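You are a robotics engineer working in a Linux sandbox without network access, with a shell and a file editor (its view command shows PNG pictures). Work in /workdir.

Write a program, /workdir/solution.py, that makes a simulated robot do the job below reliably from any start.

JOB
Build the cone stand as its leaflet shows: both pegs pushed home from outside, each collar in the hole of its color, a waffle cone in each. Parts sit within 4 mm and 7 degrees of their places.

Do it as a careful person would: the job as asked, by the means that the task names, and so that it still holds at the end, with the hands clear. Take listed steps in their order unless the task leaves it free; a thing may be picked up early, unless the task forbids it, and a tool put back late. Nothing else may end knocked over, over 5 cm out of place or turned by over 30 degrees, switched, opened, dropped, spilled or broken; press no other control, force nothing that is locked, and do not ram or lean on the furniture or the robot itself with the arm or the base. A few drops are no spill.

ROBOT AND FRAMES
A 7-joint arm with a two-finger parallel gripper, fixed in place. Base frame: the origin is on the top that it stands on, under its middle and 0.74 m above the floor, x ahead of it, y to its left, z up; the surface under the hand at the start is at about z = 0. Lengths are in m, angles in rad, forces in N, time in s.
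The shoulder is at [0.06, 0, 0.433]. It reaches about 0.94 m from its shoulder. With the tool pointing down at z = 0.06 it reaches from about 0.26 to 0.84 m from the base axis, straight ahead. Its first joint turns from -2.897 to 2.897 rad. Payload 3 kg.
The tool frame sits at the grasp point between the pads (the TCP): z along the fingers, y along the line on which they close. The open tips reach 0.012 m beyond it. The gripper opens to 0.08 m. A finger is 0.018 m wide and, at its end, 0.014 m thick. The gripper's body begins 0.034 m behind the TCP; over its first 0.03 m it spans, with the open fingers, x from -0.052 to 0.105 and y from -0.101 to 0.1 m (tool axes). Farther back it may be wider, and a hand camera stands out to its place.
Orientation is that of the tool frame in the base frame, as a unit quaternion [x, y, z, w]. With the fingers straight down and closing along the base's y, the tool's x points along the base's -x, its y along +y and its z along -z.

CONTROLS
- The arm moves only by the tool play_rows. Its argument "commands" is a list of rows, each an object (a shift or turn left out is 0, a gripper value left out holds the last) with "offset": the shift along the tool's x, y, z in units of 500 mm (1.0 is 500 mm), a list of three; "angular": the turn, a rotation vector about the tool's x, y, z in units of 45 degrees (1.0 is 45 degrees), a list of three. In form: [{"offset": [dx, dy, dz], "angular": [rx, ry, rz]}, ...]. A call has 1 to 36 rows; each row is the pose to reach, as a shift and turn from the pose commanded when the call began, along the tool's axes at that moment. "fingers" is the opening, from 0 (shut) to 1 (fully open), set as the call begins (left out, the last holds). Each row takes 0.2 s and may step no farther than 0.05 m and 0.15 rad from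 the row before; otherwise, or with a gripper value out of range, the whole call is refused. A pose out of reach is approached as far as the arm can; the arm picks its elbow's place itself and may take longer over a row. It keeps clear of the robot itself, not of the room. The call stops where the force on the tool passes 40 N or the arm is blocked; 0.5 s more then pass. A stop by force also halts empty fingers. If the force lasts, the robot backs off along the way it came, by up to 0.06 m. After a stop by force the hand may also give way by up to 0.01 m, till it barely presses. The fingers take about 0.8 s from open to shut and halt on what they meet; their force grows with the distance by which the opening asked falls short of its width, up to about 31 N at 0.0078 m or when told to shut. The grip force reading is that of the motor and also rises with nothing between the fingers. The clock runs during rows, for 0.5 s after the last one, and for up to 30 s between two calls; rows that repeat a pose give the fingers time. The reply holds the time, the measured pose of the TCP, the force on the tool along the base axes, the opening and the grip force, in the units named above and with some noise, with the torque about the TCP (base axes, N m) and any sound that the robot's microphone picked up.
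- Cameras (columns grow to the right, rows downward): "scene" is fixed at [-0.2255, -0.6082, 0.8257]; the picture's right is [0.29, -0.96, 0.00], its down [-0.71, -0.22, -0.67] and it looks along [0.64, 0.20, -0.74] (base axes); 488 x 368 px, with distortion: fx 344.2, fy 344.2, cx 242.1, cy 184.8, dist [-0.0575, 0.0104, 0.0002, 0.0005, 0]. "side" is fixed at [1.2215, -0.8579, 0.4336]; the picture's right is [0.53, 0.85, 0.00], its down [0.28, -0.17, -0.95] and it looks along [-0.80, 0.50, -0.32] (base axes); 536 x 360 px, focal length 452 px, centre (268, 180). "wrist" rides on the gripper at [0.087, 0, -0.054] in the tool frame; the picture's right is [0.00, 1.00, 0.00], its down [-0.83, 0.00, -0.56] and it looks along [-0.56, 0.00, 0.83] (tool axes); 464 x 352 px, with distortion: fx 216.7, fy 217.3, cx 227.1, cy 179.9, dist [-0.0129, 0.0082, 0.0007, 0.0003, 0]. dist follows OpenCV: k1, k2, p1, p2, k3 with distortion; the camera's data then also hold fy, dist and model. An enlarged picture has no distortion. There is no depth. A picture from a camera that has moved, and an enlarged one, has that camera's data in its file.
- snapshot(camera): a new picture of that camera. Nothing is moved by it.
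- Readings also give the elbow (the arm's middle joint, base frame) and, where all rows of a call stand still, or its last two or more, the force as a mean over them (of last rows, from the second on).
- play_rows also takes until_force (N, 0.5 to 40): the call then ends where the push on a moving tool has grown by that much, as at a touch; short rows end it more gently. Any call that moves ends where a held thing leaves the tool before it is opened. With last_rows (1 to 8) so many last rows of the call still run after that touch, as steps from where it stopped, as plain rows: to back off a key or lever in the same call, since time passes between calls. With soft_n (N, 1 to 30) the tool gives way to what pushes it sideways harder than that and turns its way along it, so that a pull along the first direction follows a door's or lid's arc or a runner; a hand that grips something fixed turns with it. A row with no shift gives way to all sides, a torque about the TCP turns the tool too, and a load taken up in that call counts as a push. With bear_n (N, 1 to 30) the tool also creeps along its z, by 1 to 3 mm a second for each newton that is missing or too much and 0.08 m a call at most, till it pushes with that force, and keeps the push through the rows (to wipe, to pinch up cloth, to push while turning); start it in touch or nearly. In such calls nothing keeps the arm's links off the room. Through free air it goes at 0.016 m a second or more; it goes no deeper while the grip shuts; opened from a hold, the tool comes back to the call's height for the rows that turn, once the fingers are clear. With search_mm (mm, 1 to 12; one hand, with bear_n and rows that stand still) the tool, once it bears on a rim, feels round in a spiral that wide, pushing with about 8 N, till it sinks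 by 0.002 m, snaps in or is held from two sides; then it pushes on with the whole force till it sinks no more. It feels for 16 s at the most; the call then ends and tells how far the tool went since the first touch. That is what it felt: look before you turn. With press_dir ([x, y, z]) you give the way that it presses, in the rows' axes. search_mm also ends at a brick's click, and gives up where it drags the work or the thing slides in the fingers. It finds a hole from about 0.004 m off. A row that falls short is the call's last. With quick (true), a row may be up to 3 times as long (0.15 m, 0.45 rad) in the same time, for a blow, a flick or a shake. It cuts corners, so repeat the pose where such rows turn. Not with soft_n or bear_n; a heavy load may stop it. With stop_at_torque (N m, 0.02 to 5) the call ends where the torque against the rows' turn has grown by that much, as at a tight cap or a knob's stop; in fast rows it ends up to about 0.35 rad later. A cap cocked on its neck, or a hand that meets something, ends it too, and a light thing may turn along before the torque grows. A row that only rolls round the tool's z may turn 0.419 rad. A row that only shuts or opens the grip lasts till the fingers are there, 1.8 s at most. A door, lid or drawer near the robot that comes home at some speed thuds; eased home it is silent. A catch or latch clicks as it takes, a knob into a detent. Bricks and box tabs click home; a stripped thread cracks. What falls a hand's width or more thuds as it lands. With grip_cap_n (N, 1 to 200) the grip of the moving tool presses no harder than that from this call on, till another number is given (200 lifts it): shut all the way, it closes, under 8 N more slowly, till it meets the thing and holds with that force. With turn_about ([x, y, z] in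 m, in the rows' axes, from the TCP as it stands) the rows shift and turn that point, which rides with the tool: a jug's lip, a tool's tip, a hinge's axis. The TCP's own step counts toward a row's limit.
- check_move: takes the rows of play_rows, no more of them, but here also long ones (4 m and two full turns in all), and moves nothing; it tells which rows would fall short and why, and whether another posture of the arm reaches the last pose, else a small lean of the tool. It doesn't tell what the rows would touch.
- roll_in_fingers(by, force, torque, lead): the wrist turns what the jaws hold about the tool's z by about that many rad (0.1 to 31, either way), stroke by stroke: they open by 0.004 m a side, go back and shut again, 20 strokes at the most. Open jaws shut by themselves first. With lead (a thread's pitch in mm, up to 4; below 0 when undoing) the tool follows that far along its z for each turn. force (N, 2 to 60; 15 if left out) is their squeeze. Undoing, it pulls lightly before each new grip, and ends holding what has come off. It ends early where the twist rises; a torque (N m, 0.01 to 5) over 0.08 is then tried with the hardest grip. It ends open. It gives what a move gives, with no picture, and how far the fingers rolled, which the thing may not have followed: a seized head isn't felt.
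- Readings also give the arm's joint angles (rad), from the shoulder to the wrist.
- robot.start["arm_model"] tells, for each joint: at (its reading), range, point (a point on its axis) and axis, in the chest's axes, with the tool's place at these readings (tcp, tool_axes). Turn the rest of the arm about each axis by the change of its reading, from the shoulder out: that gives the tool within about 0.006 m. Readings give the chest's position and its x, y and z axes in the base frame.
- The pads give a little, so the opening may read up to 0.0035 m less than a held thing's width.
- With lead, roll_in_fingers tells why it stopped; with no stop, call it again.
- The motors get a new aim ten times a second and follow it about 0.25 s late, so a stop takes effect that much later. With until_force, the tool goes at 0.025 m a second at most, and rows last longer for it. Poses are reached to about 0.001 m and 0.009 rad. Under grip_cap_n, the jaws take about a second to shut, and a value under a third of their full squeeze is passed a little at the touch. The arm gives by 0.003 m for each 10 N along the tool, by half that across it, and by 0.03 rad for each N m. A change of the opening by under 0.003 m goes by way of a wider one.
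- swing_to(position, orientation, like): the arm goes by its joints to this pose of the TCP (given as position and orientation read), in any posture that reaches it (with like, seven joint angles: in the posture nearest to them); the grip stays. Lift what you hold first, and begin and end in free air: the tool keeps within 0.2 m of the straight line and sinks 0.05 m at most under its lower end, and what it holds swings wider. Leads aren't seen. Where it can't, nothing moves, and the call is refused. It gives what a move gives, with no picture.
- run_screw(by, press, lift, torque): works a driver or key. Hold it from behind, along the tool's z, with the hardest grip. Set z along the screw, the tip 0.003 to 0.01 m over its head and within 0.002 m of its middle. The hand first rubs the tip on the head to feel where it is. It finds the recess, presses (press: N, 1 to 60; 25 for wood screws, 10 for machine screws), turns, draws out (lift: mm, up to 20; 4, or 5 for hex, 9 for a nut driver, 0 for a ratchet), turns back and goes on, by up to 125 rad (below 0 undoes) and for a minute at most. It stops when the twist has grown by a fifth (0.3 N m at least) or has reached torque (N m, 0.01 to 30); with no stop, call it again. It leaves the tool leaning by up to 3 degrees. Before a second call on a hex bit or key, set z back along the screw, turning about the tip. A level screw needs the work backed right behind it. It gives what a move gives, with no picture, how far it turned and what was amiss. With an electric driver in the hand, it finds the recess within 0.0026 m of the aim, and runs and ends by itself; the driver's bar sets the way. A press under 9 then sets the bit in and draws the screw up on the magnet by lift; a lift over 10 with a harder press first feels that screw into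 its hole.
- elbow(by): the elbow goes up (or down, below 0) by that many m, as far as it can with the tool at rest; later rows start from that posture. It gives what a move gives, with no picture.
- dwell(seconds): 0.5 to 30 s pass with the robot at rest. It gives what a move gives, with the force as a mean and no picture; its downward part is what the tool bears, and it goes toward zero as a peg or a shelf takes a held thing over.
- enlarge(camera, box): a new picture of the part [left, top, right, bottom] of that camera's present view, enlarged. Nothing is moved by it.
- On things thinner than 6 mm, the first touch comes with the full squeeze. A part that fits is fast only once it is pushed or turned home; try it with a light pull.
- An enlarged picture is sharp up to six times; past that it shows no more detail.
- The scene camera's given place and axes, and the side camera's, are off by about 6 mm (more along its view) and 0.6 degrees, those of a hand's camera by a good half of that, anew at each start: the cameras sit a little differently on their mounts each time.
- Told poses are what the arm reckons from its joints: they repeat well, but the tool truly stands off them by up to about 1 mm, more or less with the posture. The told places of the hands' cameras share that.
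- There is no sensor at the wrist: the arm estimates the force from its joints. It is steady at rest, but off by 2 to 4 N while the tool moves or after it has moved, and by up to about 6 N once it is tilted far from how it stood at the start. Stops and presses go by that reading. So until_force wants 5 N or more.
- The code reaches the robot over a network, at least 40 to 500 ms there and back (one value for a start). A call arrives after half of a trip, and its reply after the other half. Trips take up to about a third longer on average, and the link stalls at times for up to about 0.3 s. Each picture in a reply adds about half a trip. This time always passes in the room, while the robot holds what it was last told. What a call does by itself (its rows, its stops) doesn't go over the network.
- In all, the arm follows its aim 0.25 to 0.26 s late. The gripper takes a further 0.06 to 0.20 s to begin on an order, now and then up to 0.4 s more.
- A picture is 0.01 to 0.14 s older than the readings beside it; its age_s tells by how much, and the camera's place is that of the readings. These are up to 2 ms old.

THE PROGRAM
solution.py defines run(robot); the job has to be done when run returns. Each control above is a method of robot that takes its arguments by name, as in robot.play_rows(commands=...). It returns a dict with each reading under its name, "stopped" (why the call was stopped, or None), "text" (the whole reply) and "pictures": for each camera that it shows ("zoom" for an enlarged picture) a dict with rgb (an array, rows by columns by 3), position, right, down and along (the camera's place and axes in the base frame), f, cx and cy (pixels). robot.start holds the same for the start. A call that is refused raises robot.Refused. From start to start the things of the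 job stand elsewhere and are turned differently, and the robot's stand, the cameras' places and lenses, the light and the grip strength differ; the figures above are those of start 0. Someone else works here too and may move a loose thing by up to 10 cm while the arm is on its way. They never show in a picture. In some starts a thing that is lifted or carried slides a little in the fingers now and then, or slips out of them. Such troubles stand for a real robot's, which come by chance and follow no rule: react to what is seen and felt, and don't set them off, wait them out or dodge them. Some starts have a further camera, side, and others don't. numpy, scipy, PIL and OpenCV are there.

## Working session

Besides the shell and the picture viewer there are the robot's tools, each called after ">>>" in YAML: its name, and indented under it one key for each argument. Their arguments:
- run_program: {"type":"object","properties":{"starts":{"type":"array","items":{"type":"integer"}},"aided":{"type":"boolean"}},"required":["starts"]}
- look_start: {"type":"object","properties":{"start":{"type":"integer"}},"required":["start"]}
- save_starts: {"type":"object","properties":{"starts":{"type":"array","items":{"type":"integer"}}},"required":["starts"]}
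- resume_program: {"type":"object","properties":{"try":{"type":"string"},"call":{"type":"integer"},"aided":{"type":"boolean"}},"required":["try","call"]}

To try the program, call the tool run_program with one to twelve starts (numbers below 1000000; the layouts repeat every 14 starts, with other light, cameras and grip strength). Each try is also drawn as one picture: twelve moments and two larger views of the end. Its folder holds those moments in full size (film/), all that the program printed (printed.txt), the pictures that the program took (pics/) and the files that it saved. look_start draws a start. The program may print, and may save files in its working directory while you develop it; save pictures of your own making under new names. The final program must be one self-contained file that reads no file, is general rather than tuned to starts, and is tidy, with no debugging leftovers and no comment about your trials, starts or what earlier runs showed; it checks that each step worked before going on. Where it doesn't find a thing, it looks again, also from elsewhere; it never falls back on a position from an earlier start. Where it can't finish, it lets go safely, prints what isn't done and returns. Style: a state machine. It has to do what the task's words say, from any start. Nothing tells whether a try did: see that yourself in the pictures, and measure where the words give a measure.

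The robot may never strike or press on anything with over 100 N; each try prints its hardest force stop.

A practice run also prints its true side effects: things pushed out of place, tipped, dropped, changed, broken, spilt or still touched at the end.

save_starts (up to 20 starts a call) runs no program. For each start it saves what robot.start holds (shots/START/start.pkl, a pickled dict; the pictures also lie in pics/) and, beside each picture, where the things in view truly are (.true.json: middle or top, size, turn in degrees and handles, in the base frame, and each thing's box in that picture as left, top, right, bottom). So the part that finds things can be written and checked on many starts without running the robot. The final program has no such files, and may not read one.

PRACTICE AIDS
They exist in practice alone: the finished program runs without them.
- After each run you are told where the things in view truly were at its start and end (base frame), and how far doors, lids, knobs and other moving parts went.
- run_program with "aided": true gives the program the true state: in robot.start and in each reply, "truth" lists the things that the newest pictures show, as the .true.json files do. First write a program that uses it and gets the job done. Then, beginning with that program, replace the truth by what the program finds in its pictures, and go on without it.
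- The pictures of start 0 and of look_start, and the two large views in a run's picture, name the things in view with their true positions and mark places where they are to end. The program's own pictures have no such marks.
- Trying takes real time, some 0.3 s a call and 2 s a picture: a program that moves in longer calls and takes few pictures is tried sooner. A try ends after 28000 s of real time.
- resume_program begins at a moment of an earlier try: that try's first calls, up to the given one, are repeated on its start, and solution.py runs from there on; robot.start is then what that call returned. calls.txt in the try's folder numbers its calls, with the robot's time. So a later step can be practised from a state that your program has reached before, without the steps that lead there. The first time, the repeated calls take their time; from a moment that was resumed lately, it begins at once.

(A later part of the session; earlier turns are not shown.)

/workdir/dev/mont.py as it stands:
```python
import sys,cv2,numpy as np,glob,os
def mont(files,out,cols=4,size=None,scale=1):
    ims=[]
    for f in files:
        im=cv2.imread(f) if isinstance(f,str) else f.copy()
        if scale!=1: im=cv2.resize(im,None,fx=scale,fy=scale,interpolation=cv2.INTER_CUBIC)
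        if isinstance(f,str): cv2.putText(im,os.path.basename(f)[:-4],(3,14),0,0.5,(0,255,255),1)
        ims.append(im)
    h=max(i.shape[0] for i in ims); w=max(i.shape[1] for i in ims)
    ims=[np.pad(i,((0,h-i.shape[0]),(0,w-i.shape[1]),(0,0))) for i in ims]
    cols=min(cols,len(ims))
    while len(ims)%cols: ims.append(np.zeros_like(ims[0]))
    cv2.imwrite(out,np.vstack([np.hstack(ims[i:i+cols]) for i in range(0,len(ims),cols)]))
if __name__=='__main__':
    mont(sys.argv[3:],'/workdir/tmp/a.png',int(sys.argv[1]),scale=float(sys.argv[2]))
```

```bash
cd /workdir; cat src/e_plan.py
```

```text
# ---------------------------------------------------------------- planning

SPARE = 14 * MM       # how much wider than a pinch the fingers open
TALLEST = 0.29        # of anything on the table, the leaflet included
LOOSE_TALLEST = 0.145
LEAFLET_LEAN = 20 * DEG
PALM_POINTS = cloud(palm(), 12 * MM)
PALM_POINTS = PALM_POINTS[(PALM_POINTS[:, 2] > -0.09) | (np.abs(PALM_POINTS[:, 1]) > 0.1)]

Grasps = namedtuple('Grasps', 'poses widths costs')
Move = namedtuple('Move', 'grasp width goal rest')  # the part is let go at the goal and comes to lie at rest


@lru_cache(None)
def grasps_of(shape):
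    """Tool poses in the shape's frame at which both pads meet it and the rest of the hand clears it."""
    found = []
    for at, axis, width, cost in shape.pinches:
        at, width = np.array(at) * MM, width * MM
        angle, flip, depth = grid(np.arange(72) * 5 * DEG, (0, np.pi), np.array([0, 2, 4, 6, 8.5, 12, 17]) * MM).T
        tools = pose(at, np.array([(0, 0, 90), (0, 0, 0), (90, 0, 0)])[axis] * DEG) @ spin(1, angle) @ spin(2, flip)
        tools = tools @ pose(np.outer(-depth, UP))
        near = shape.skin[norm(shape.skin[:, :3] - at) < width / 2 + 18 * MM, :3]
        near = near[np.abs(np.abs((near - at)[:, axis]) - width / 2) < 1.5 * MM]
        x, y, z = np.moveaxis(carry(inverse(tools), near), -1, 0)
        touched = (np.abs(x) < 9 * MM) & (z > -8 * MM) & (z < 12 * MM)
        contact = np.minimum((touched & (y > 0)).sum(1), (touched & (y < 0)).sum(1))
        tools, contact = tools[contact > 0.15 * contact.max()], contact[contact > 0.15 * contact.max()]
        hand = Shape(fingers(width + 8 * MM, width + SPARE, 1) + palm(4))
        free = ~hand.tint_at(carry(inverse(tools), shape.points)).any(1)
        found.append((tools[free], np.full(free.sum(), width), cost + 2 * (1 - contact[free] / contact.max())))
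    return Grasps(*map(np.concatenate, zip(*found)))


class Relief:
    """A height map of the things on the table, with a sloping wall for the leaflet behind the trays."""

    CELL = 2 * MM

    def __init__(self, things, back):
        self.maps = {}
        if back is None:
            self.corner, self.heights = np.zeros(2), np.full((1, 1), TALLEST, np.float32)
            return
        self.corner = back[:2, 3] - 0.7
        self.heights = np.zeros((700, 700), np.float32)
        x, y = np.meshgrid(*[np.arange(700) * self.CELL - 0.7] * 2, indexing='ij')
        along, behind = (x * back[0, k] + y * back[1, k] for k in (0, 1))
        self.heights[:] = np.clip((behind - 15 * MM) / np.tan(LEAFLET_LEAN), 0, TALLEST) * (np.abs(along) < 0.295)
        for thing in things:
            points = carry(thing.pose, thing.shape.skin[:, :3])
            np.maximum.at(self.heights, self.cells(points), points[:, 2].astype(np.float32))

    def cells(self, points):
        return tuple(np.clip(((points[..., k] - self.corner[k]) / self.CELL).astype(int), 0, len(self.heights) - 1)
                     for k in (0, 1))

    def under(self, points, margin=0):
        """The greatest height within a margin round each point."""
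        if margin not in self.maps:
            cells = round(margin / self.CELL)
            square = cv2.dilate(self.heights, np.ones((3, 3), np.uint8), iterations=(cells + 1) // 2)
            self.maps[margin] = cv2.dilate(square, cv2.getStructuringElement(cv2.MORPH_CROSS, (3, 3)), iterations=cells // 2)
        return self.maps[margin][self.cells(points)]

    def gap(self, points, margin=0):
        """How high each set of points stands over what is within a margin round it."""
        return (points[..., 2] - self.under(points, margin)).min(-1)

    def gaps(self, frames, points, margin=0):
        return np.concatenate([self.gap(carry(part, points), margin)
                               for part in np.array_split(frames, 1 + len(frames) // 200)])


class Planner:
    """Chooses grasps, paths and places to look from.

    load is what the hand holds (posed in the tool frame) or None, and paths keep above the ceiling.
    """

    def __init__(self, chain, relief, load, ceiling):
        self.chain, self.relief, self.load, self.ceiling = chain, relief, load, ceiling

    def postures(self, tools):
        joints, costs = self.chain.solve(tools)
        room = self.relief.gap(self.chain.bulk(self.chain.frames(joints)), 14 * MM)
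        return joints, np.where(room > 10 * MM, costs, np.inf)

    def hand_costs(self, grasps, frames, slack):
        """For each grasp and each pose of the thing, how ill the hand stands; slack (0 to 1) gives up margins."""
        upward = frames[:, 2, :3] @ grasps.poses[:, :3, :3]
        tilt = np.arccos(np.clip(-upward[..., 2], -1, 1))
        costs = (tilt / (35 * DEG)) ** 2 + tilt / (25 * DEG) + 30 * upward[..., 1] ** 2
        costs[(tilt > (58 + 10 * slack) * DEG) | (np.abs(upward[..., 1]) > 0.14 + 0.1 * slack)] = np.inf
        for width in np.unique(grasps.widths):
            tests = ((cloud(fingers(width, width + SPARE, -1.5 * slack), 5 * MM), 0, (1.5 - 2 * slack) * MM, np.inf),
                     (PALM_POINTS[::9], 6 * MM, (5 - 3 * slack) * MM, np.inf),
                     (PALM_POINTS, 6 * MM, (5 - 3 * slack) * MM, np.inf),
                     (PALM_POINTS[::3], 14 * MM, 12 * MM, 0.7))
            for points, margin, least, penalty in tests:
                grasp, frame = np.nonzero(np.isfinite(costs) & (grasps.widths == width)[:, None])
                tight = self.relief.gaps(frames[frame] @ grasps.poses[grasp], points, margin) < least
                costs[grasp[tight], frame[tight]] += penalty
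        return costs

    def add_postures(self, costs, grasps, frames):
        grasp, frame = np.nonzero(np.isfinite(costs))
        if len(grasp):
            costs[grasp, frame] += self.postures(frames[frame] @ grasps.poses[grasp])[1]
        return costs

    def transfers(self, shape, sources, goals):
        """For each grasp the best source to take the thing from, and the whole cost of bringing it to each goal."""
        grasps = grasps_of(shape)
        picks = self.hand_costs(grasps, sources, 0) + grasps.costs[:, None]
        drops = np.full((len(picks), len(goals)), np.inf)
        usable = np.isfinite(picks.min(1))
        drops[usable] = self.hand_costs(Grasps(*(field[usable] for field in grasps)), goals, 0)
        picks[np.isinf(drops.min(1))] = np.inf
        picks = self.add_postures(picks, grasps, sources)
        return picks.argmin(1), self.add_postures(drops + picks.min(1)[:, None], grasps, goals)

    def best_move(self, thing, goals, rests, onward):
        """The cheapest move to one of the goals, counting onward costs; its poses suit the thing's frame as it lies."""
        shape, grasps, usable = thing.shape, grasps_of(thing.shape), np.isfinite(onward)
        goals, rests = goals[usable], rests[usable]
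        if not usable.any():
            return None
        twins, costs = self.transfers(shape, thing.pose @ shape.twins, goals)
        costs += onward[usable]
        if not np.isfinite(costs).any():
            return None
        grasp, goal = np.unravel_index(costs.argmin(), costs.shape)
        twin = shape.twins[twins[grasp]]
        return Move(twin @ grasps.poses[grasp], grasps.widths[grasp], goals[goal] @ twin.T, rests[goal] @ twin.T)

    def direct(self, thing, goal):
        goals = goal @ thing.shape.twins
        return self.best_move(thing, goals, goals, np.zeros(len(goals)))

    def detour(self, thing, goal, releases, rests):
        """A move to one of the rests from which a new grasp can take the thing on to the goal.

        Failing that, a move that turns it onto another side at a rest where it is easy to grip.
        """
        shape, count = thing.shape, len(thing.shape.twins)
        if not len(rests):
            return None
        onward = self.transfers(shape, goal @ shape.twins, rests)[1].min(0).reshape(-1, count).min(1)
        move = self.best_move(thing, releases, rests, np.repeat(onward, count))
        if move is None:
            grasps = grasps_of(shape)
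            onward = (self.hand_costs(grasps, rests, 0) + grasps.costs[:, None]).min(0).reshape(-1, count).min(1)
            onward[np.abs(rests[::count, 2, 2] - thing.pose[2, 2]) < 0.5] = np.inf
            move = self.best_move(thing, releases, rests, np.repeat(onward, count))
        return move

    def put(self, move, goals, rests):
        """The move with the best of the goals for a thing that is already held, if any will do."""
        if not len(goals):
            return None
        grasps = Grasps(move.grasp[None], np.array([move.width]), np.zeros(1))
        costs = self.add_postures(self.hand_costs(grasps, goals, 1), grasps, goals)[0]
        return move._replace(goal=goals[costs.argmin()], rest=rests[costs.argmin()]) if np.isfinite(costs).any() else None

    def spots(self, shape, places, near):
        """Poses to let the shape go in and to have it lie in at some of the places: on level ground, in the open, near a point."""
        places = np.c_[places, self.relief.under(places)]
        merits = norm(places - near) + 3 * self.relief.under(places, 0.11)
        places = pose(places[np.argsort(merits)])
        points, spots = some(shape.points, 200), [np.empty((2, 0, 4, 4))]
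        for release, rest in zip(shape.releases, shape.rests):
            for turn in spin(2, np.arange(0, shape.headings(rest) - 1e-6, 20 * DEG)):
                ground = carry(places @ turn @ rest, points)
                level = self.relief.under(ground, 14 * MM).max(1) - self.relief.under(ground).min(1) < 2 * MM
                while level.any():
                    spots.append(places[level.argmax()] @ turn @ np.array([[release], [rest]]) @ shape.twins)
                    level &= norm((places - places[level.argmax()])[:, :2, 3]) > 0.07
        return np.concatenate(spots, 1)

    def outlook(self, target, distance, seat, joints, yaws, slant):
        """A tool pose from which the camera sees the target, clear of the fingers, from about this far and slant."""
        sight = seat @ spin(0, 11 * DEG)
        yaw, lean, extra = grid(yaws, slant + span(0.6, 0.15), np.arange(5) * 0.05).T
        cameras = pose(target) @ spin(2, yaw) @ spin(1, -lean) @ DOWN @ spin(2, np.pi / 2)
        tools = cameras @ pose(np.outer(-distance - extra, UP)) @ inverse(sight)
        postures, costs = self.postures(tools)
        costs += 8 * (lean - slant) ** 2 + 20 * extra + 0.03 * norm(postures - joints) ** 2
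        costs[self.headroom(tools, self.chain.frames(postures)) < 0] = np.inf
        if np.isinf(costs.min()):
            raise Trouble('there is no place to look from')
        return tools[costs.argmin()]

    def headroom(self, tools, frames):
        """How much lower the arm, with its load, could safely pass through each pose."""
        held = carry(self.load.pose, self.load.shape.points) if self.load else np.empty((0, 3))
        hand = carry(tools, np.vstack([PALM_POINTS[::2], cloud(fingers(0, FULL_OPENING), 12 * MM), held]))
        links = self.chain.bulk(frames) + (tools - frames[7])[:, None, :3, 3]
        gaps = [self.relief.gap(points, 20 * MM) for points in (hand, links)] + [hand[..., 2].min(1) - self.ceiling]
        return np.min(gaps, 0) - 20 * MM

    def route(self, tool, joints, goal, posture):
        """A straight way over everything to above the goal, turning as the joints allow, and the lowest clear pose there."""
        count = int(max(apart(tool, goal)[0] / (20 * MM), np.abs(posture - joints).sum() / 0.1)) + 2
        shares = np.linspace(0, 1, count)[:, None]
        frames = self.chain.frames(joints + shares * (posture - joints))
        fixes = (rotvec(inverse(frames[7, 0]) @ tool), rotvec(inverse(frames[7, -1]) @ goal))
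        tools = frames[7] @ pose(turn=fixes[0] + shares * (fixes[1] - fixes[0]))
        tools[:, :3, 3] = tool[:3, 3] + shares * (goal - tool)[:3, 3]
        lowest = tools[:, 2, 3] - self.headroom(tools, frames)
        tools[:, 2, 3] = np.maximum(tools[:, 2, 3], lowest.max())
        return tools, raised(goal, max(lowest[-1] - goal[2, 3], 0))
```

```bash
cd /workdir; grep -v "^   #" runs/015_start3/dev.txt | cut -c1-170 | grep -v "^   pic" | head -150
```

```text
== search #0 cpu0 
     found foot [ 461.6 -311.9   12. ] sup 0.77 col 0.87 seen 0.53 ERR [ 0.6 -1.9  0. ] yaw -0.2 tilt 0.0/0
     missing []
== search #2 cpu3 
== calibrate #2 cpu3 
   mount [ 1.7 -3.5  0.7] [-10.1   1.1  -3.2] drift [ 1.6 -0.5  0.3] seat [ 86.7   0.  -53.4] sup 0.82 col 0.91 seen 0.67 ERR [ 0.2  0.4 -0.3] yaw -0.1 tilt 0.1/0
== search #10 cpu4 
     found ctray [ 120.4 -330.    17. ] sup 0.67 col 0.42 seen 0.57 
     missing ['ptray']
== search #12 cpu10 
     missing ['ptray']
== search #14 cpu14 
     missing ['ptray']
== search #16 cpu17 
     missing ['ptray']
== search #18 cpu20 
     missing ['ptray']
== search #20 cpu23 
     missing ['ptray']
== search #22 cpu26 
     found ptray [ 140.3 -329.4   17.2] sup 0.60 col 0.38 seen 0.59 
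     missing []
== search #24 cpu29 
== calibrate #24 cpu29 
   mount [ 0.8 -2.1  1.1] [-7.1  4.2 -1.2] drift [ 1.6 -0.5  0.1] seat [ 86.6   0.1 -53.8] sup 0.91 col 0.89 seen 0.67 ERR [ 0.3  0.4 -0.1] yaw -0.1 tilt 0.1/0
== search #32 cpu30 
     ptray True sup 0.56 col 0.38 seen 0.58 d [0.4 0.3 0. ] 0.1 
     ctray True sup 0.54 col 0.48 seen 0.56 d [ 0.3  0.4 -0.2] 0.0 
     missing ['purple', 'pink', 'black', 'blue', 'cone', 'cone', 'cone', 'cone']
== search #34 cpu34 
     ptray True sup 0.53 col 0.39 seen 0.60 d [-0.6 -0.1 -0.1] 0.1 
     ctray True sup 0.60 col 0.45 seen 0.52 d [-0.3 -0.1 -0.1] 0.0 
     found dish [  95.1 -314.6   21. ] sup 0.73 col 0.95 seen 0.50 ERR [ 0.5  0.9 -0.1] yaw -0.2 tilt 0.0/0
     found dish [  97.3 -399.6   21. ] sup 0.55 col 0.66 seen 0.67 ERR [ 0.7  0.9 -0.1] yaw -0.2 tilt 0.0/0
     found upright [  52.2 -226.6   75.7] sup 0.61 col 0.93 seen 0.38 ERR [-0.4 -0.1 -0.4] yaw -0.7 tilt 0.0/0
     found upright [ 107.5 -224.6   75.7] sup 0.53 col 0.66 seen 0.37 ERR [-0.1  1.  -0.4] yaw -1.2 tilt 0.0/0
     found rack [ 220.6 -332.2   22.1] sup 0.74 col 0.61 seen 0.78 ERR [ 1.   0.3 -0. ] yaw -0.4 tilt 0.0/0
     found peg [  61.  -476.5   19. ] sup 0.57 col 0.67 seen 0.71 ERR [ 0.4  0.1 -0.1] yaw -0.1 tilt 0.0/0
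     missing ['peg']
== search #36 cpu43 
     missing ['peg', 'purple', 'pink', 'black', 'blue', 'cone', 'cone', 'cone', 'cone']
== search #38 cpu56 
     ptray True sup 0.64 col 0.70 seen 0.48 d [-0.3 -0.3 -0.4] 0.2 
     ctray True sup 0.66 col 0.74 seen 0.42 d [ 0.1 -0.4 -0.2] 0.2 
     missing ['purple', 'pink', 'black', 'blue', 'cone', 'cone', 'cone', 'cone']
== search #40 cpu95 
     ptray True sup 0.63 col 0.72 seen 0.43 d [ 0.7 -1.5  0.2] 0.1 
     ctray True sup 0.63 col 0.74 seen 0.35 d [-0.2 -1.  -0. ] 0.1 
     found peg [  63.7 -476.4   27.2] sup 0.51 col 0.85 seen 0.64 ERR [3.2 0.1 8.1] yaw -0.3 tilt 0.0/0
     missing []
== search #42 cpu125 
     missing ['purple', 'pink', 'black', 'blue', 'cone', 'cone', 'cone', 'cone']
== search #44 cpu190 
     ptray True sup 0.67 col 0.61 seen 0.42 d [-0.8  1.7 -0.1] 0.2 
     ctray True sup 0.68 col 0.66 seen 0.44 d [-0.1  1.5 -0.1] 0.2 
     missing ['purple', 'pink', 'black', 'blue', 'cone', 'cone', 'cone', 'cone']
== search #46 cpu229 
     found black [-152.5 -169.7   26.4] sup 0.78 col 0.81 seen 0.49 ERR [-862.1   40.8    7.3] yaw -2.3 tilt 90.0/0
     missing ['purple', 'pink', 'blue', 'cone', 'cone', 'cone', 'cone']
== search #48 cpu274 
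     found purple [ 718.2 -293.5    9. ] sup 0.81 col 0.60 seen 0.53 ERR [  9.6   1.  -10.1] yaw -1.3 tilt 0.0/0
     found pink [ 717.4 -466.8    9. ] sup 0.75 col 0.66 seen 0.56 ERR [  9.9  -4.3 -10.1] yaw -2.3 tilt 0.0/0
     found blue [ 716.8 -380.     9. ] sup 0.80 col 0.73 seen 0.56 ERR [  9.2  -1.4 -10.1] yaw -10.0 tilt 0.0/0
     found cone [ 814.9 -207.8   60. ] sup 0.81 col 0.72 seen 0.83 ERR [ 11.4   3.7 -10.1] yaw 1.6 tilt 180.0/0
     found cone [ 814.3 -293.9   60. ] sup 0.82 col 0.69 seen 0.83 ERR [ 11.7   1.6 -10.1] yaw -1.4 tilt 180.0/0
     found cone [ 849.8 -387.7   14.5] sup 0.79 col 0.61 seen 0.52 ERR [ 48.2  -8.2 -55.6] yaw -12.8 tilt 79.3/0
     found cone [ 844.9 -487.2   14.5] sup 0.78 col 0.61 seen 0.42 ERR [ 43.4 -23.7 -55.6] yaw -31.3 tilt 79.3/0
     missing []
== search #50 cpu322 
== choose #50 cpu322 
== plan #50 cpu322 left dish
   plan dish  w3 [ 149.6 -312.8   33. ] tilt -0 cam 92 [ 455.5 -311.    39. ] tilt 0 cam 96
== inspect #50 cpu323 left dish
     ptray True sup 0.62 col 0.63 seen 0.20 d [0.3 0.1 0.1] 0.0 
     ctray True sup 0.60 col 0.66 seen 0.17 d [-0.  0.  0.] 0.1 
     dish True sup 0.63 col 0.67 seen 0.71 d [-0.6 -0.9  0. ] 0.1 ERR [-0.1  0.  -0.1] yaw -0.3 tilt 0.0/0
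     dish True sup 0.71 col 0.59 seen 0.72 d [-0.5 -0.2  0. ] 0.3 ERR [ 0.2  0.7 -0.1] yaw -0.4 tilt 0.0/0
     upright True sup 0.79 col 0.90 seen 0.12 d [-0.8  0.4 -0. ] 0.0 ERR [-1.2  0.3 -0.4] yaw -0.7 tilt 0.0/0
     upright True sup 0.80 col 0.88 seen 0.25 d [-1.1 -0.3  0. ] 0.2 ERR [-1.2  0.7 -0.4] yaw -1.0 tilt 0.1/0
     rack True sup 0.82 col 0.61 seen 0.66 d [-0.3 -0.4  0.1] 0.1 ERR [ 0.7 -0.   0.1] yaw -0.4 tilt 0.1/0
     peg True sup 0.52 col 0.78 seen 0.28 d [ 0.3 -0.8  0. ] 0.0 ERR [ 0.7 -0.8 -0.1] yaw -0.1 tilt 0.0/0
     peg True sup 0.51 col 0.63 seen 0.53 d [-2.4 -0.1 -7.1] 8.8 ERR [0.8 0.  1. ] yaw -7.1 tilt 5.6/0
== search #52 cpu324 left dish
== choose #52 cpu324 left dish
== plan #52 cpu324 left dish
   plan dish  w3 [ 149.  -313.9   33. ] tilt -0 cam 92 [ 455.5 -311.    39. ] tilt 0 cam 96
== inspect #52 cpu325 left dish
     ptray True sup 0.60 col 0.64 seen 0.19 d [0.1 0.  0.1] 0.1 
     ctray True sup 0.58 col 0.65 seen 0.17 d [ 0.1 -0.1 -0. ] 0.0 
     dish True sup 0.64 col 0.68 seen 0.71 d [ 0.2 -0.2 -0. ] 0.0 ERR [ 0.1 -0.2 -0.1] yaw -0.2 tilt 0.0/0
     dish True sup 0.73 col 0.60 seen 0.61 d [-0.  -1.9 -2.6] 2.6 ERR [ 0.2 -1.2 -2.7] yaw -1.8 tilt 2.2/0
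     upright None sup 0.79 col 0.90 seen 0.12 d [0. 0. 0.] 0.0 ERR [-1.2  0.3 -0.4] yaw -0.7 tilt 0.0/0
     upright True sup 0.82 col 0.90 seen 0.24 d [ 0.2 -0.1  0. ] 0.1 ERR [-1.   0.6 -0.3] yaw -0.9 tilt 0.1/0
     rack True sup 0.84 col 0.58 seen 0.66 d [ 0.1 -0.   0. ] 0.0 ERR [ 0.8 -0.1  0.1] yaw -0.4 tilt 0.1/0
     peg True sup 0.64 col 0.60 seen 0.37 d [-0.6  0.2 -0. ] 2.6 ERR [ 0.1 -0.6 -0.1] yaw -2.7 tilt 0.0/0
     peg True sup 0.55 col 0.59 seen 0.66 d [ 0.1  0.6 -0.1] 0.0 ERR [0.9 0.6 0.9] yaw -7.1 tilt 5.6/0
== pick #54 cpu326 left dish
     dish True sup 0.67 col 0.69 seen 0.63 d [-0.5 -0.7 -0.3] 0.1 ERR [-0.4 -0.9 -0.4] yaw -0.4 tilt 0.0/0
== carry #59 cpu327 left dish
== align #60 cpu327 left dish
     TRUTH drip dish [ 399. -316.   55.] yaw 6.0 tilt 0
     in hand True sup 0.55 col 0.87 seen 0.43 d [-0.  -0.1 -0.1] [ 0.1 -0.4 -0. ] ERR [ 0.4 -0.4 -0.2] yaw -0.2 tilt 0.6/0
     foot True sup 0.82 col 0.72 seen 0.23 d [-0.5 -0.1  0.2] 0.1 ERR [-0.2  0.2  0.1] yaw -0.3 tilt 0.1/0
     TRUTH drip dish [ 399. -316.   42.] yaw 6.0 tilt 1
     in hand True sup 0.82 col 0.85 seen 0.43 d [-0.2 -0.  -0. ] [-0.1 -0.4 -0.1] ERR [ 0.1 -1.   0.4] yaw -0.1 tilt 0.6/1
     foot True sup 0.86 col 0.71 seen 0.19 d [0.1 0.1 0.1] 0.1 ERR [-0.   0.3  0.2] yaw -0.2 tilt 0.1/0
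== insert #64 cpu328 left dish
== release #65 cpu328 left dish
== check #67 cpu328 left dish
     TRUTH drip dish [ 400. -315.   27.] yaw 6.0 tilt 0
     dish True sup 0.84 col 0.71 seen 0.62 d [ 0.4  0.2 -0.2] 0.3 ERR [-0.3 -0.7 -0.1] yaw -0.4 tilt 0.2/0
     foot True sup 0.67 col 0.87 seen 0.28 d [-0.5 -0.4 -0.2] 0.1 ERR [-0.5 -0.1  0. ] yaw -0.1 tilt 0.1/0
== choose #68 cpu328 left dish
== plan #68 cpu328 right dish
   plan dish  w3 [  42.6 -402.    32.4] tilt 2 cam 90 [ 578.  -298.7   39.3] tilt -0 cam -84
== inspect #68 cpu329 right dish
     ptray None sup 0.60 col 0.64 seen 0.19 d [0. 0. 0.] 0.0 
     ctray True sup 0.71 col 0.69 seen 0.18 d [-0. -0. -0.] 0.2 
     dish True sup 0.64 col 0.44 seen 0.63 d [-0.1  0.6  0.1] 0.5 ERR [ 0.1 -0.6 -2.6] yaw -1.3 tilt 2.2/0
     upright None sup 0.00 col 0.00 seen 0.00 d [0. 0. 0.] 0.0 ERR [-1.2  0.3 -0.4] yaw -0.7 tilt 0.0/0
     upright None sup 0.00 col 0.00 seen 0.00 d [0. 0. 0.] 0.0 ERR [-1.   0.6 -0.3] yaw -0.9 tilt 0.1/0
     rack True sup 0.89 col 0.54 seen 0.41 d [0.3 0.4 0.1] 0.0 ERR [1.1 0.3 0.2] yaw -0.4 tilt 0.1/0
     peg True sup 0.57 col 0.46 seen 0.28 d [-0.3  0.7 -0. ] 0.0 ERR [-0.3  0.1 -0.1] yaw -2.7 tilt 0.0/0
     peg True sup 0.54 col 0.48 seen 0.58 d [-1.2 -0.3  0. ] 0.3 ERR [-0.3  0.3  1. ] yaw -6.8 tilt 5.6/0
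== pick #70 cpu330 right dish
     dish True sup 0.60 col 0.46 seen 0.59 d [-0.1 -1.2 -0. ] 0.2 ERR [-0.  -1.8 -2.7] yaw -1.5 tilt 2.2/0
== carry #75 cpu330 right dish
== align #76 cpu330 right dish
     TRUTH drip dish [ 523. -306.   71.] yaw -175.0 tilt 1
     in hand True sup 0.54 col 0.94 seen 0.47 d [ 0.  -0.1 -0.1] [-0.4 -0.4  0.1] ERR [-0.1  1.5 -0.8] yaw 0.2 tilt 0.4/1
     foot True sup 0.68 col 0.90 seen 0.23 d [1.2 0.6 0.1] 0.1 ERR [0.7 0.5 0.1] yaw -0.2 tilt 0.1/0
     TRUTH drip dish [ 523. -306.   43.] yaw -174.0 tilt 1
     in hand True sup 0.67 col 0.88 seen 0.47 d [-0.1 -0.1 -0.1] [-0.  -0.4 -0.1] ERR [0.7 1.5 0.2] yaw 0.3 tilt 0.4/1
     foot True sup 0.91 col 0.81 seen 0.19 d [ 0.4  0.4 -0.2] 0.1 ERR [ 1.1  0.9 -0.1] yaw -0.3 tilt 0.1/0
== insert #80 cpu332 right dish
== release #81 cpu332 right dish
== check #83 cpu332 right dish
     TRUTH drip dish [ 523. -304.   27.] yaw -174.0 tilt 0
     dish True sup 0.70 col 0.90 seen 0.62 d [-0.3 -0.4  0.2] 1.4 ERR [0.5 0.6 0.1] yaw 0.5 tilt 1.2/0
     foot True sup 0.85 col 0.90 seen 0.25 d [-0.2 -0.2 -0.2] 0.1 ERR [ 0.9  0.7 -0.3] yaw -0.2 tilt 0.2/0
== choose #84 cpu332 right dish
== plan #84 cpu332 left upright
   plan upright  w8 [ 106.5 -225.8  128.6] tilt 25 cam 91 [ 324.4 -325.2  123.7] tilt 25 cam 96
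== inspect #84 cpu333 left upright
     ptray True sup 0.63 col 0.68 seen 0.30 d [-0.6  0.2 -0.1] 0.2 
     ctray True sup 0.76 col 0.76 seen 0.29 d [ 0.1  0.2 -0. ] 0.2 
     upright True sup 0.66 col 0.90 seen 0.53 d [ 0.  -0.5  0. ] 0.2 ERR [-1.1 -0.2 -0.3] yaw -0.5 tilt 0.0/0
     upright True sup 0.65 col 0.63 seen 0.24 d [ 0.3 -0.3  0. ] 0.3 ERR [-0.8  0.3 -0.3] yaw -0.6 tilt 0.1/0
     rack True sup 0.76 col 0.72 seen 0.41 d [ 0.2 -0.5  0.1] 0.1 ERR [ 1.3 -0.2  0.3] yaw -0.3 tilt 0.1/0
== pick #86 cpu334 left upright
```

```bash
cd /workdir; grep -v "^   pic" runs/015_start7/dev.txt | sed -n '/== choose/,$p' | cut -c1-150 | grep -v "tray\|upright None\|rack True\|peg True\|upright True" | head -130
```

```text
== choose #38 cpu46 
== plan #38 cpu46 left dish
   plan dish  w3 [ 155.3 -306.7   32.6] tilt 0 cam 85 [ 457.4 -332.4   38.6] tilt 0 cam 93
== inspect #38 cpu47 left dish
   #39 t139 15 finge=0.21 [ 154.4 -307.8  177.8] F [-1.  -0.2  1. ] w16.3 q357 -0.8 0.1 0.2 0.3  
     dish True sup 0.70 col 0.72 seen 0.71 d [-0.4  0.1  0. ] 0.2 ERR [-0.1  1.5 -0.6] yaw -0.2 tilt 0.0/0
     dish True sup 0.71 col 0.73 seen 0.65 d [-0.4 -0.2 -1.3] 2.5 ERR [-1.2  0.2 -1.9] yaw -0.8 tilt 1.4/0
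== pick #40 cpu48 left dish
   #41 t145 19 until=10 [ 154.8 -306.5   92.3] F [-0.8  0.  -1.7] w16.3 q357 0.1 1.3 -0.0 -0.6  
     TRUTH drip dish [ 126. -319.   21.] yaw -6.0 tilt 0
     dish True sup 0.57 col 0.51 seen 0.67 d [ -1.3 -13.5  -0.2] 0.9 ERR [-27.3   3.1  -0.8] yaw -0.0 tilt 0.0/0
== choose #42 cpu49 left dish
== plan #42 cpu49 left dish
   plan dish  w3 [ 153.6 -320.7   32.3] tilt 0 cam 84 [ 457.4 -332.4   38.6] tilt 0 cam 93
== inspect #42 cpu49 left dish
   #43 t149 10 finge=0.21 [ 152.9 -322.   176.6] F [-0.9  2.  -0.2] w16.3 q357 -0.8 0.2 0.2 0.2  
     dish True sup 0.35 col 0.53 seen 0.71 d [ 0.7  0.5 -0. ] 0.1 ERR [-26.7   3.5  -0.9] yaw 0.1 tilt 0.0/0
     dish True sup 0.68 col 0.72 seen 0.64 d [ 0.1 -0.   0. ] 0.1 ERR [-1.1  0.1 -1.9] yaw -0.7 tilt 1.4/0
== pick #44 cpu51 left dish
   #45 t156 19 until=10 [ 153.7 -321.5   92.6] F [-1.4  1.1 -0.9] w16.3 q357 -0.0 1.2 0.0 -0.6  
     dish True sup 0.50 col 0.54 seen 0.70 d [-0.6 -0.5 -0.2] 0.1 ERR [-27.3   3.   -1.1] yaw 0.1 tilt 0.0/0
   #47 t160 14 until=10 [ 153.1 -322.1   31.7] F [-0.6  2.   1.1] w16.3 q357 0.0 1.9 -0.0 -1.3  
   #48 t162 6 finge=0.00 grip_=200 [ 153.  -322.1   31.7] F [-0.4  1.7  1. ] w0.0 q357 0.0 1.9 -0.0 -1.3  
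!! TROUBLE the fingers did not close on the part for the left dish
== recover #48 cpu51 left dish
   #49 t164 4  [ 153.  -322.1   31.7] F [-0.4  2.   1.1] w0.0 q357 0.0 1.9 -0.0 -1.3  
   #50 t167 11  [ 152.6 -322.2  220.3] F [-0.7 -0.7 -0.1] w0.0 q357 -0.9 -0.5 0.4 0.7  
== search #50 cpu51 left dish
   #51 t172 14 finge=1.00 [ 145.3 -350.2  293.6] F [-0.3 -0.7 -0.3] w79.6 q357 -1.0 -0.5 1.1 -0.3  
     found dish [ 127.3 -317.4   20.6] sup 0.96 col 0.91 seen 0.25 ERR [ 0.7  0.7 -0.6] yaw 0.5 tilt 180.0/0
     missing []
== search #52 cpu63 left dish
== choose #52 cpu63 left dish
== plan #52 cpu63 left dish
   plan dish  w3 [  38.5 -381.5   32.6] tilt -1 cam 84 [ 348.3 -338.2   38.5] tilt 0 cam 93
== inspect #52 cpu63 left dish
   #53 t189 16 finge=0.21 [  38.3 -382.4  178.2] F [0.5 1.8 1.4] w16.6 q357 -0.8 0.4 0.3 -0.2  
     dish True sup 0.81 col 0.36 seen 0.30 d [ 0.7 -0.4 -0. ] 0.4 ERR [ 1.4  0.3 -0.6] yaw 0.1 tilt 180.0/0
     dish True sup 0.74 col 0.55 seen 0.70 d [ 0.7 -0.3 -0. ] 0.0 ERR [-0.4 -0.1 -1.9] yaw -0.7 tilt 1.4/0
== pick #54 cpu64 left dish
   #55 t195 19 until=10 [  38.  -382.3   92.5] F [ 0.8 -0.9 -0.3] w16.6 q357 -0.2 1.0 0.1 -0.7  
     dish True sup 0.70 col 0.48 seen 0.69 d [ 1.8 -1.6  0. ] 0.6 ERR [ 1.4 -1.7 -1.9] yaw -1.2 tilt 1.4/0
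   #57 t197 4  [  40.1 -384.    92.5] F [-0.4 -0.3 -0.7] w16.6 q357 -0.2 0.9 0.1 -0.7  
   #58 t201 14 until=10 [  41.6 -383.9   31.9] F [0.5 1.2 0.6] w16.6 q357 0.0 1.1 -0.0 -0.8  
   #59 t203 6 finge=0.00 grip_=200 [  41.7 -383.9   32.1] F [0.5 1.4 0.9] w2.4 q357 0.0 1.1 -0.0 -0.8  
   #60 t205 6  [  41.5 -383.4   54.3] F [-0.1  0.3 -2. ] w2.4 q357 -0.1 1.1 0.0 -0.8  
== carry #60 cpu64 left dish
   #61 t209 17  [ 347.5 -340.3   67.8] F [-1.  -0.7 -0.6] w2.4 q357 -0.2 0.8 0.2 0.0  
== align #61 cpu65 left dish
     TRUTH drip dish [ 402. -337.   57.] yaw 3.0 tilt 1
     in hand True sup 0.78 col 0.70 seen 0.50 d [-0.4  0.1 -0.1] [-0.   0.3  0.2] ERR [ 0.2 -1.3 -0.7] yaw -0.2 tilt 0.6/1
     foot True sup 0.76 col 0.63 seen 0.24 d [ 0.4 -1.5  0.2] 0.1 ERR [-0.5 -0.5 -0.4] yaw -0.0 tilt 0.1/0
   #63 t212 4 until=7 [ 348.4 -340.2   53.3] F [-2.1 -0.3 -1.6] w2.4 q357 -0.2 0.8 0.2 0.0  
     TRUTH drip dish [ 403. -337.   42.] yaw 3.0 tilt 1
     in hand True sup 0.75 col 0.65 seen 0.50 d [-0.1  0.1  0.1] [ 0.   0.1 -0. ] ERR [-0.1 -0.7 -0.7] yaw -0.2 tilt 0.3/1
     foot True sup 0.68 col 0.59 seen 0.19 d [-0.2  0.3 -0. ] 0.1 ERR [-0.7 -0.2 -0.4] yaw 0.0 tilt 0.1/0
   #65 t214 2 until=7 [ 347.2 -339.8   53.3] F [-1.1 -0.6 -2.1] w2.4 q357 -0.2 0.9 0.1 -0.0  
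== insert #65 cpu66 left dish
   #66 t216 5 until=8 [ 347.5 -340.    45.3] F [-1.5  0.2 -2.8] w2.4 q357 -0.2 0.9 0.1 -0.0 STOP stopped in row 4: the force on the tool changed by as
   #67 t219 2 bear_=10 searc=4 [ 348.  -340.    37.9] F [-1.   0.1  1.5] w2.4 q357 -0.1 0.9 0.1 -0.0 STOP stopped in row 2: it sank and bears again, o
== release #67 cpu66 left dish
   #68 t221 4 finge=0.21 [ 348.1 -340.    37.9] F [-0.9  0.1  0.5] w16.3 q357 -0.1 0.9 0.1 -0.0  
   #69 t223 8  [ 347.9 -340.1   98. ] F [-1.  -0.7 -1.4] w16.3 q357 -0.3 0.8 0.2 0.1  
== check #69 cpu66 left dish
     TRUTH drip dish [ 403. -337.   27.] yaw 4.0 tilt 0
     dish True sup 0.78 col 0.57 seen 0.65 d [ 0.5  0.8 -0.1] 0.8 ERR [-0.1  0.3 -0.6] yaw -0.5 tilt 0.8/0
     foot True sup 0.86 col 0.87 seen 0.32 d [-0.  -0.1 -0.2] 0.0 ERR [-0.7 -0.3 -0.7] yaw 0.0 tilt 0.1/0
== choose #70 cpu66 left dish
== plan #70 cpu66 right dish
   plan dish interim w54 [ 138.9 -318.9   33.6] tilt 40 cam 174 [ 137.8 -368.8   78.7] tilt -50 cam 180
== inspect #70 cpu68 right dish (interim)
   #71 t231 21 finge=0.85 [ 138.2 -319.8  179.6] F [1.1 0.3 0.2] w68.3 q357 -0.8 -0.6 0.8 -0.5  
     dish True sup 0.92 col 0.82 seen 0.25 d [-1.2  0.3  0.1] 0.1 ERR [ 0.2  0.6 -0.5] yaw 0.1 tilt 180.0/0
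== pick #72 cpu69 right dish (interim)
   #73 t237 19 until=10 [ 136.9 -319.7   93.6] F [ 0.9  1.7 -0.6] w68.3 q357 -0.6 -0.4 0.5 -0.5  
     dish True sup 0.79 col 0.75 seen 0.25 d [ 0.4  0.5 -0.1] 0.1 ERR [ 0.7  1.1 -0.6] yaw 0.2 tilt 180.0/0
   #75 t241 14 until=10 [ 137.3 -318.9   33.5] F [-1.9 -0.1 -1.3] w68.3 q357 -0.5 -0.3 0.4 -0.5  
   #76 t244 6 finge=0.00 grip_=200 [ 137.5 -319.2   33.5] F [-0.5 -0.1 -1.6] w53.6 q357 -0.5 -0.3 0.4 -0.5  
   #77 t246 6  [ 137.4 -318.8   55.1] F [ 0.5  0.4 -1.2] w53.6 q357 -0.6 -0.4 0.5 -0.5  
== carry #77 cpu70 right dish (interim)
   #78 t251 25  [ 137.  -369.8   98.6] F [-2.   2.4  0.2] w53.6 q357 -0.0 1.4 0.9 -3.0  
== align #78 cpu70 right dish (interim)
     TRUTH drip dish [ 149. -370.   87.] yaw 90.0 tilt 90
     in hand True sup 0.69 col 0.80 seen 0.18 d [-4.4 -0.3  3.6] [ 0.6  2.6 -0.4] ERR [ 6.6 -0.4  1.4] yaw -73.2 tilt 92.4/90
   #80 t254 3 until=7 [ 131.1 -369.5   97.6] F [-0.5  1.8  0.9] w53.6 q357 -0.0 1.4 1.0 -3.0  
     TRUTH drip dish [ 144. -370.   86.] yaw -172.0 tilt 92
     in hand True sup 0.67 col 0.83 seen 0.18 d [-0.1 -0.  -0.1] [ 0. -0. -0.] ERR [6.2 0.1 1.9] yaw 77.5 tilt 90.0/92
== insert #81 cpu70 right dish (interim)
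   #82 t257 6 until=6 [ 131.7 -369.7   78.4] F [-1.4  1.4  1.6] w53.6 q357 -0.0 1.4 0.9 -3.0 STOP stopped in row 6: the force on the tool changed by a
== release #82 cpu70 right dish (interim)
   #83 t259 4 finge=0.85 [ 131.7 -369.7   78.3] F [-1.6  1.5  0.7] w67.5 q357 -0.0 1.4 0.9 -3.0  
   #84 t261 8  [ 131.7 -369.9  138. ] F [-0.2  1.   0.2] w67.5 q357 -0.1 1.3 1.0 -2.9  
== check #84 cpu71 right dish (interim)
     TRUTH drip dish [ 146. -369.   66.] yaw 5.0 tilt 90
     dish True sup 0.78 col 0.81 seen 0.25 d [-0.1  0.9  0.3] 4.0 ERR [ 4.2  0.1 -0.1] yaw -89.7 tilt 90.0/90
== choose #85 cpu71 right dish (interim)
== plan #85 cpu71 right dish (interim)
   plan dish  w3 [ 167.4 -341.1   74.6] tilt -45 cam 4 [ 536.6 -355.3   45. ] tilt 45 cam -177
== inspect #85 cpu71 right dish
   #86 t270 35 finge=0.21 [ 166.6 -342.3  209.9] F [ 0.  -0.9  0. ] w16.5 q357 0.2 -0.8 1.1 -3.5  
     dish True sup 0.50 col 0.95 seen 0.42 d [-5.   0.7  0.1] 0.3 ERR [-0.8  0.8  0.1] yaw 76.3 tilt 90.0/90
     rack None sup 0.00 col 0.00 seen 0.00 d [0. 0. 0.] 0.0 ERR [-0.4  0.1 -0.3] yaw -0.2 tilt 0.0/0
== search #87 cpu72 right dish
== choose #87 cpu72 right dish
== plan #87 cpu72 right dish
   plan dish  w3 [ 159.3 -340.5   72.8] tilt -40 cam 4 [ 534.7 -355.4   41.9] tilt 50 cam -177
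== inspect #87 cpu72 right dish
   #88 t274 8 finge=0.21 [ 158.3 -341.4  199.8] F [ 1.4 -0.8 -1.9] w16.5 q357 0.1 -0.8 0.9 -3.6  
     dish True sup 0.51 col 0.66 seen 0.60 d [0.  0.5 0. ] 0.4 ERR [-0.8  1.4  0.1] yaw 81.9 tilt 90.0/90
     rack None sup 0.00 col 0.00 seen 0.00 d [0. 0. 0.] 0.0 ERR [-0.4  0.1 -0.3] yaw -0.2 tilt 0.0/0
== pick #89 cpu74 right dish
   #90 t280 16 until=10 [ 159.  -341.4  132.4] F [-0.3  1.2 -0.3] w16.5 q357 0.1 -1.0 0.8 -3.4  
     dish True sup 0.42 col 0.73 seen 0.60 d [0.2 0.4 0.2] 0.4 ERR [1.4 1.7 0.2] yaw -84.2 tilt 90.0/92
   #92 t284 14 until=10 [ 158.9 -340.8   72.6] F [ 1.4 -1.5 -0.7] w16.5 q357 0.1 -1.1 0.8 -3.3  
   #93 t287 6 finge=0.00 grip_=200 [ 158.9 -340.8   72.7] F [ 1.3 -1.7 -1.1] w0.0 q357 0.1 -1.1 0.8 -3.3  
!! TROUBLE the fingers did not close on the part for the right dish
== recover #93 cpu74 right dish
   #94 t288 4  [ 158.9 -340.8   72.7] F [ 1.2 -1.7 -1.2] w0.0 q357 0.1 -1.1 0.8 -3.3  
   #95 t291 9  [ 158.7 -340.3  219.5] F [ 0.7  0.3 -0.5] w0.0 q357 0.1 -0.8 1.0 -3.6  
== search #95 cpu74 right dish
   #96 t299 31 finge=1.00 [ 158.4 -371.8  299.1] F [-0.2 -0.9  0. ] w79.8 q357 0.1 -0.2 0.9 -0.7  
     TRUTH drip dish [ 208. -355.   37.] yaw 17.0 tilt 0
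     found dish [ 380.5 -373.9   26.5] sup 0.76 col 0.93 seen 0.22 ERR [-23.1 -37.9  -0.7] yaw -0.1 tilt 90.0/0
     missing []
== search #97 cpu86 right dish
== choose #97 cpu86 right dish
== plan #97 cpu86 right dish
   plan dish interim w22 [ 380.5 -373.9   53.5] tilt -0 cam -176 [ 369.4 -434.    56. ] tilt 0 cam -160
== inspect #97 cpu88 right dish (interim)
   #98 t316 12 finge=0.45 [ 380.2 -375.2  176.4] F [-0.4  0.3 -1.1] w35.8 q357 0.3 -0.2 0.4 -0.8  
```

```bash
cd /workdir; grep -v "^   #" runs/015_start3/dev.txt | cut -c1-170 | grep -v "^   pic" | sed -n '150,$p' | grep -v tray | tail -50
```

```text
     rack True sup 0.74 col 0.61 seen 0.58 d [ 0.2 -0.2  0.2] 0.1 ERR [ 1.6 -0.4  0.5] yaw -0.4 tilt 0.1/0
== pick #102 cpu336 right upright
     upright True sup 0.86 col 0.68 seen 0.24 d [ 0.5 -0.2  0.1] 0.0 ERR [-0.4 -0.4 -0.2] yaw -0.3 tilt 0.0/0
== carry #107 cpu337 right upright
== align #108 cpu337 right upright
     TRUTH upright [ 600. -295.  122.] yaw 6.0 tilt 0
     in hand True sup 0.80 col 0.83 seen 0.26 d [-0.1 -0.4 -0.3] [-0.1  0.  -0.1] ERR [-0.5  0.4  0.2] yaw -0.1 tilt 0.1/0
     foot True sup 0.74 col 0.94 seen 0.23 d [ 0.1 -0.6  0. ] 0.2 ERR [0.1 0.5 0.1] yaw -0.3 tilt 0.1/0
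     TRUTH upright [ 602. -296.   96.] yaw 6.0 tilt 0
     in hand True sup 0.85 col 0.85 seen 0.26 d [ 0.1 -0.  -0.2] [-0.  0. -0.] ERR [-0.9  0.7  0.5] yaw -0.1 tilt 0.2/0
     foot True sup 0.85 col 0.94 seen 0.18 d [-0.2  0.6  0.1] 0.1 ERR [-0.1  1.   0.2] yaw -0.4 tilt 0.1/0
== insert #112 cpu337 right upright
== release #113 cpu337 right upright
== check #115 cpu337 right upright
     TRUTH upright [ 600. -295.   71.] yaw 5.0 tilt 0
     upright True sup 0.73 col 0.96 seen 0.25 d [ 0.1 -0.   0.1] 0.3 ERR [ 0.4 -0.2  0. ] yaw 0.7 tilt 0.2/0
     foot True sup 0.72 col 0.93 seen 0.21 d [ 0.2 -0.7 -0.1] 0.0 ERR [0.  0.3 0.1] yaw -0.3 tilt 0.1/0
== choose #116 cpu338 right upright
== plan #116 cpu338 rack
   plan rack  w19 [ 221.1 -332.9   28.7] tilt -0 cam -178 [ 462.9 -310.   116.2] tilt -0 cam 96
== inspect #116 cpu338 rack
     rack True sup 0.75 col 0.67 seen 0.78 d [-1.2  0.2 -0. ] 0.1 ERR [ 0.4 -0.2  0.5] yaw -0.4 tilt 0.1/0
== pick #118 cpu339 rack
     rack True sup 0.92 col 0.68 seen 0.70 d [ 0.  -0.3  0.3] 0.1 ERR [ 0.4 -0.5  0.8] yaw -0.4 tilt 0.0/0
== carry #124 cpu340 rack
== align #125 cpu340 rack
     TRUTH cone rack [ 461. -310.  161.] yaw 6.0 tilt 0
     in hand True sup 0.92 col 0.82 seen 0.37 d [ 0.3 -0.4 -0.4] [-0.3  0.1 -0.1] ERR [-0.7  0.7  0.8] yaw -0.1 tilt 0.6/0
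     upright True sup 0.63 col 0.93 seen 0.25 d [-1.6 -0.5 -0.1] 1.7 ERR [-0.8  0.5  0.4] yaw -1.8 tilt 0.3/0
     upright True sup 0.66 col 0.90 seen 0.34 d [1.3 1.  0. ] 0.2 ERR [ 1.8  0.1 -0.1] yaw 0.8 tilt 0.0/0
     TRUTH cone rack [ 462. -309.  146.] yaw 5.0 tilt 0
     in hand True sup 0.93 col 0.80 seen 0.37 d [ 0.1 -0.1 -0.1] [-0.1 -0.  -0.1] ERR [-0.8  0.5  0.9] yaw 0.6 tilt 0.4/0
     upright True sup 0.70 col 0.95 seen 0.18 d [-0.8 -0.5 -0. ] 0.8 ERR [-1.6 -0.1  0.4] yaw -1.0 tilt 0.4/0
     upright True sup 0.68 col 0.89 seen 0.20 d [ 0.1  0.1 -0. ] 0.2 ERR [ 1.9  0.2 -0.1] yaw 1.0 tilt 0.1/0
== insert #129 cpu341 rack
== release #130 cpu341 rack
== check #132 cpu341 rack
     TRUTH cone rack [ 461. -310.  110.] yaw 6.0 tilt 0
     rack True sup 0.91 col 0.68 seen 0.67 d [-0.2 -0.2  0.8] 0.4 ERR [-0.2  0.2  0.9] yaw -0.2 tilt 0.3/0
     upright True sup 0.57 col 0.88 seen 0.28 d [ 0.6  0.4 -0.1] 0.9 ERR [-1.1  0.3  0.3] yaw -0.8 tilt 0.4/0
     upright True sup 0.66 col 0.71 seen 0.32 d [ 0.5 -1.   0.1] 0.5 ERR [2.5 0.2 0.1] yaw -0.4 tilt 0.1/0
== choose #133 cpu342 rack
== plan #133 cpu342 left peg
== give_up #133 cpu458 left peg (interim)
== finish #133 cpu458 left peg (interim)
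END left dish 0.5 mm 0.3 deg
END right dish 0.5 mm 1.4 deg
END left upright 0.9 mm 0.6 deg
END right upright 2.0 mm 0.2 deg
END rack 0.9 mm 0.4 deg
```

```bash
cd /workdir; cat dev/fits.py dev/lib.py dev/rd.py; ls dev; for r in runs/*; do echo -n "$(basename $r):$(ls $r/pics 2>/dev/null| grep -c png)$(test -f $r/rec.pkl && echo R) "; done
```

```text
# fits.py RUN pic,pic,... [cols scale] : draws the fits of those pictures
import sys; sys.path.insert(0,'/workdir/dev')
exec(open('/workdir/dev/lib.py').read())
SH={v:k for k,v in NAMES.items()}
def load(run): return pickle.load(open('/workdir/runs/%s/rec.pkl'%run,'rb'))
def view_of(rec,n):
    e=[e for e in rec[1:] if e[0]=='view' and e[1]==n][0]; s=e[3]
    return View(e[2],s['mount'],s['white'],Thing(Shape(fingers(s['width'],s['width']+2*MM,1)),s['tool'])),s,e[4]
if __name__=='__main__':
    rec=load(sys.argv[1]); ims=[]
    for n in map(int,sys.argv[2].split(',')):
        v,s,T=view_of(rec,abs(n))
        th=[Thing(SH[e[2]],e[4]) for e in rec[1:] if e[0]=='fit' and e[1]==n and e[4] is not None]
        ims.append(draw(v,th,float(sys.argv[4]) if len(sys.argv)>4 else 1,n))
    mont(ims,'/workdir/tmp/a.png',int(sys.argv[3]) if len(sys.argv)>3 else 3)
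import pickle,glob,time,sys,os,json
sys.path.insert(0,'/workdir/dev')
from mont import mont
for _f in sorted(glob.glob('/workdir/src/*.py')): exec(compile(open(_f).read(),_f,'exec'))
np.set_printoptions(suppress=True,linewidth=200,precision=2)
NAMES={FOOT:'foot',DISH:'dish',UPRIGHT:'upright',PEG:'peg',RACK:'rack',CONE:'cone',PART_TRAY:'ptray',CONE_TRAY:'ctray',**{COLLARS[t]:COLOUR_NAMES[t] for t in RINGS}}
def L8(s): return pickle.load(open(f'/workdir/runs/008_start{s}/log.pkl','rb'))
def truth_things(s):
    T=json.load(open(f'/workdir/shots/{s%14}/pics/000_scene.true.json'))['things']
    for cam in ('side','wrist'):
        f=f'/workdir/shots/{s%14}/pics/000_{cam}.true.json'
        if os.path.exists(f):
            for t in json.load(open(f))['things']:
                if not any(t['centre']==u['centre'] for u in T): T.append(t)
    out=[]; col=[PINK,BLUE,PURPLE,BLACK]
    for t in sorted(T,key=lambda t:(t['name'],t['centre'][1],t['centre'][0])):
        sh={'slate foot':FOOT,'drip dish':DISH,'upright':UPRIGHT,'locking peg':PEG,'cone rack':RACK,'waffle cone':CONE}.get(t['name'])
        if t['name']=='cone collar': sh=COLLARS[col.pop(0)]
        out.append(Thing(sh,pose(t['centre'][:2]+[t['foot_top_z'][0]],[0,0,t['yaw']*DEG])@sh.rests[0]))
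    return out
def draw(view,things,scale=1,label=None,gain=1):
    im=cv2.resize((np.clip(view.rgb[...,::-1]*gain,0,1)*255).astype(np.uint8),None,fx=scale,fy=scale,interpolation=cv2.INTER_CUBIC)
    for th in things:
        tr=view.trace(th,1.0*MM); off,w,_,px=view.misfit(th.pose,tr); ok=tr[3]&(np.abs(off)<np.maximum(0.6*MM,1.2*px))
        for u,o in zip((view.project(w)[0]+0.5)*scale-0.5,ok):
            cv2.circle(im,(int(u[0]*16),int(u[1]*16)),11,(0,255,255) if o else (255,0,255),-1,cv2.LINE_AA,4)
    if label: cv2.putText(im,str(label),(3,14),0,0.5,(0,255,255),1)
    return im
NOMINAL=from_axes([0.087,0,-0.054],[0,1,0],[-0.8265,0,-0.563],[-0.563,0,0.8265])
import sys; sys.argv=['x']; __name__='x'
exec(open('/workdir/dev/fits.py').read())
rec=load('014_start0')
def world_of(s):
    w=World()
    for i,(p,l,r) in zip(w.items,s['items']): i.pose,i.last,i.refuted=p,l,list(r)
    w.back=s['back']; return w
s=[e for e in rec[1:] if e[0]=='state' and e[1]=='redirect'][0][3]
w=world_of(s); part=w.items[s['part']]; move=Move(*s['move']); ch=Chain(rec[0])
R=Relief(w.known(part),w.back); goal=aligned(Thing(DISH,w.goal(SLOTS[0])),move.goal); tool=goal@move.grasp
print(tool[:3,3]*1e3,rotvec(tool@inverse(spin(2,heading(tool@DOWN))@DOWN))/DEG)
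for pts,m in ((cloud(fingers(move.width,move.width+SPARE,-1.5),5*MM),0),(PALM_POINTS,6*MM)): print(R.gaps(tool[None],pts,m)*1e3)
print(Planner(ch,R,None,0).postures(tool[None]))
arm1.py
base0.py
fits.py
hook.py
ih.py
kin.py
lg.py
lib.py
m8.py
mk.sh
mont.py
ortho.py
p1.py
p2.py
p3.py
proto.py
r.py
rd.py
t1.py
t2.py
t3.py
t4.py
t5.py
t6.py
t7.py
tr.py
vis0.py
002_start1:3 003_start1:15 004_start0:11 005_start0:66 006_start0:54 007_start0:15 008_start0:12 008_start1:12 008_start10:12 008_start11:12 008_start2:12 008_start3:12 008_start4:12 008_start5:12 008_start6:12 008_start7:12 008_start8:12 008_start9:12 009_start0:9 010_start0:7 011_start0:15 012_start0:13 013_start0:18 014_start0:86R 015_start0:26R 015_start1:26R 015_start3:54R 015_start7:46R 
```

```bash
cd /workdir; grep -n "pic " runs/015_start7/dev.txt | sed -n '17,23p'; python3 dev/fits.py 015_start7 6,20,21,23,24,25 3 1.2
```

```text
60:   pic 17 #34 f216
64:   pic 18 #36 f278
77:   pic 19 #38 f255
93:   pic 20 #40 f248
105:   pic 21 #42 f405
112:   pic 22 #44 f248
123:   pic 23 #46 f402
```

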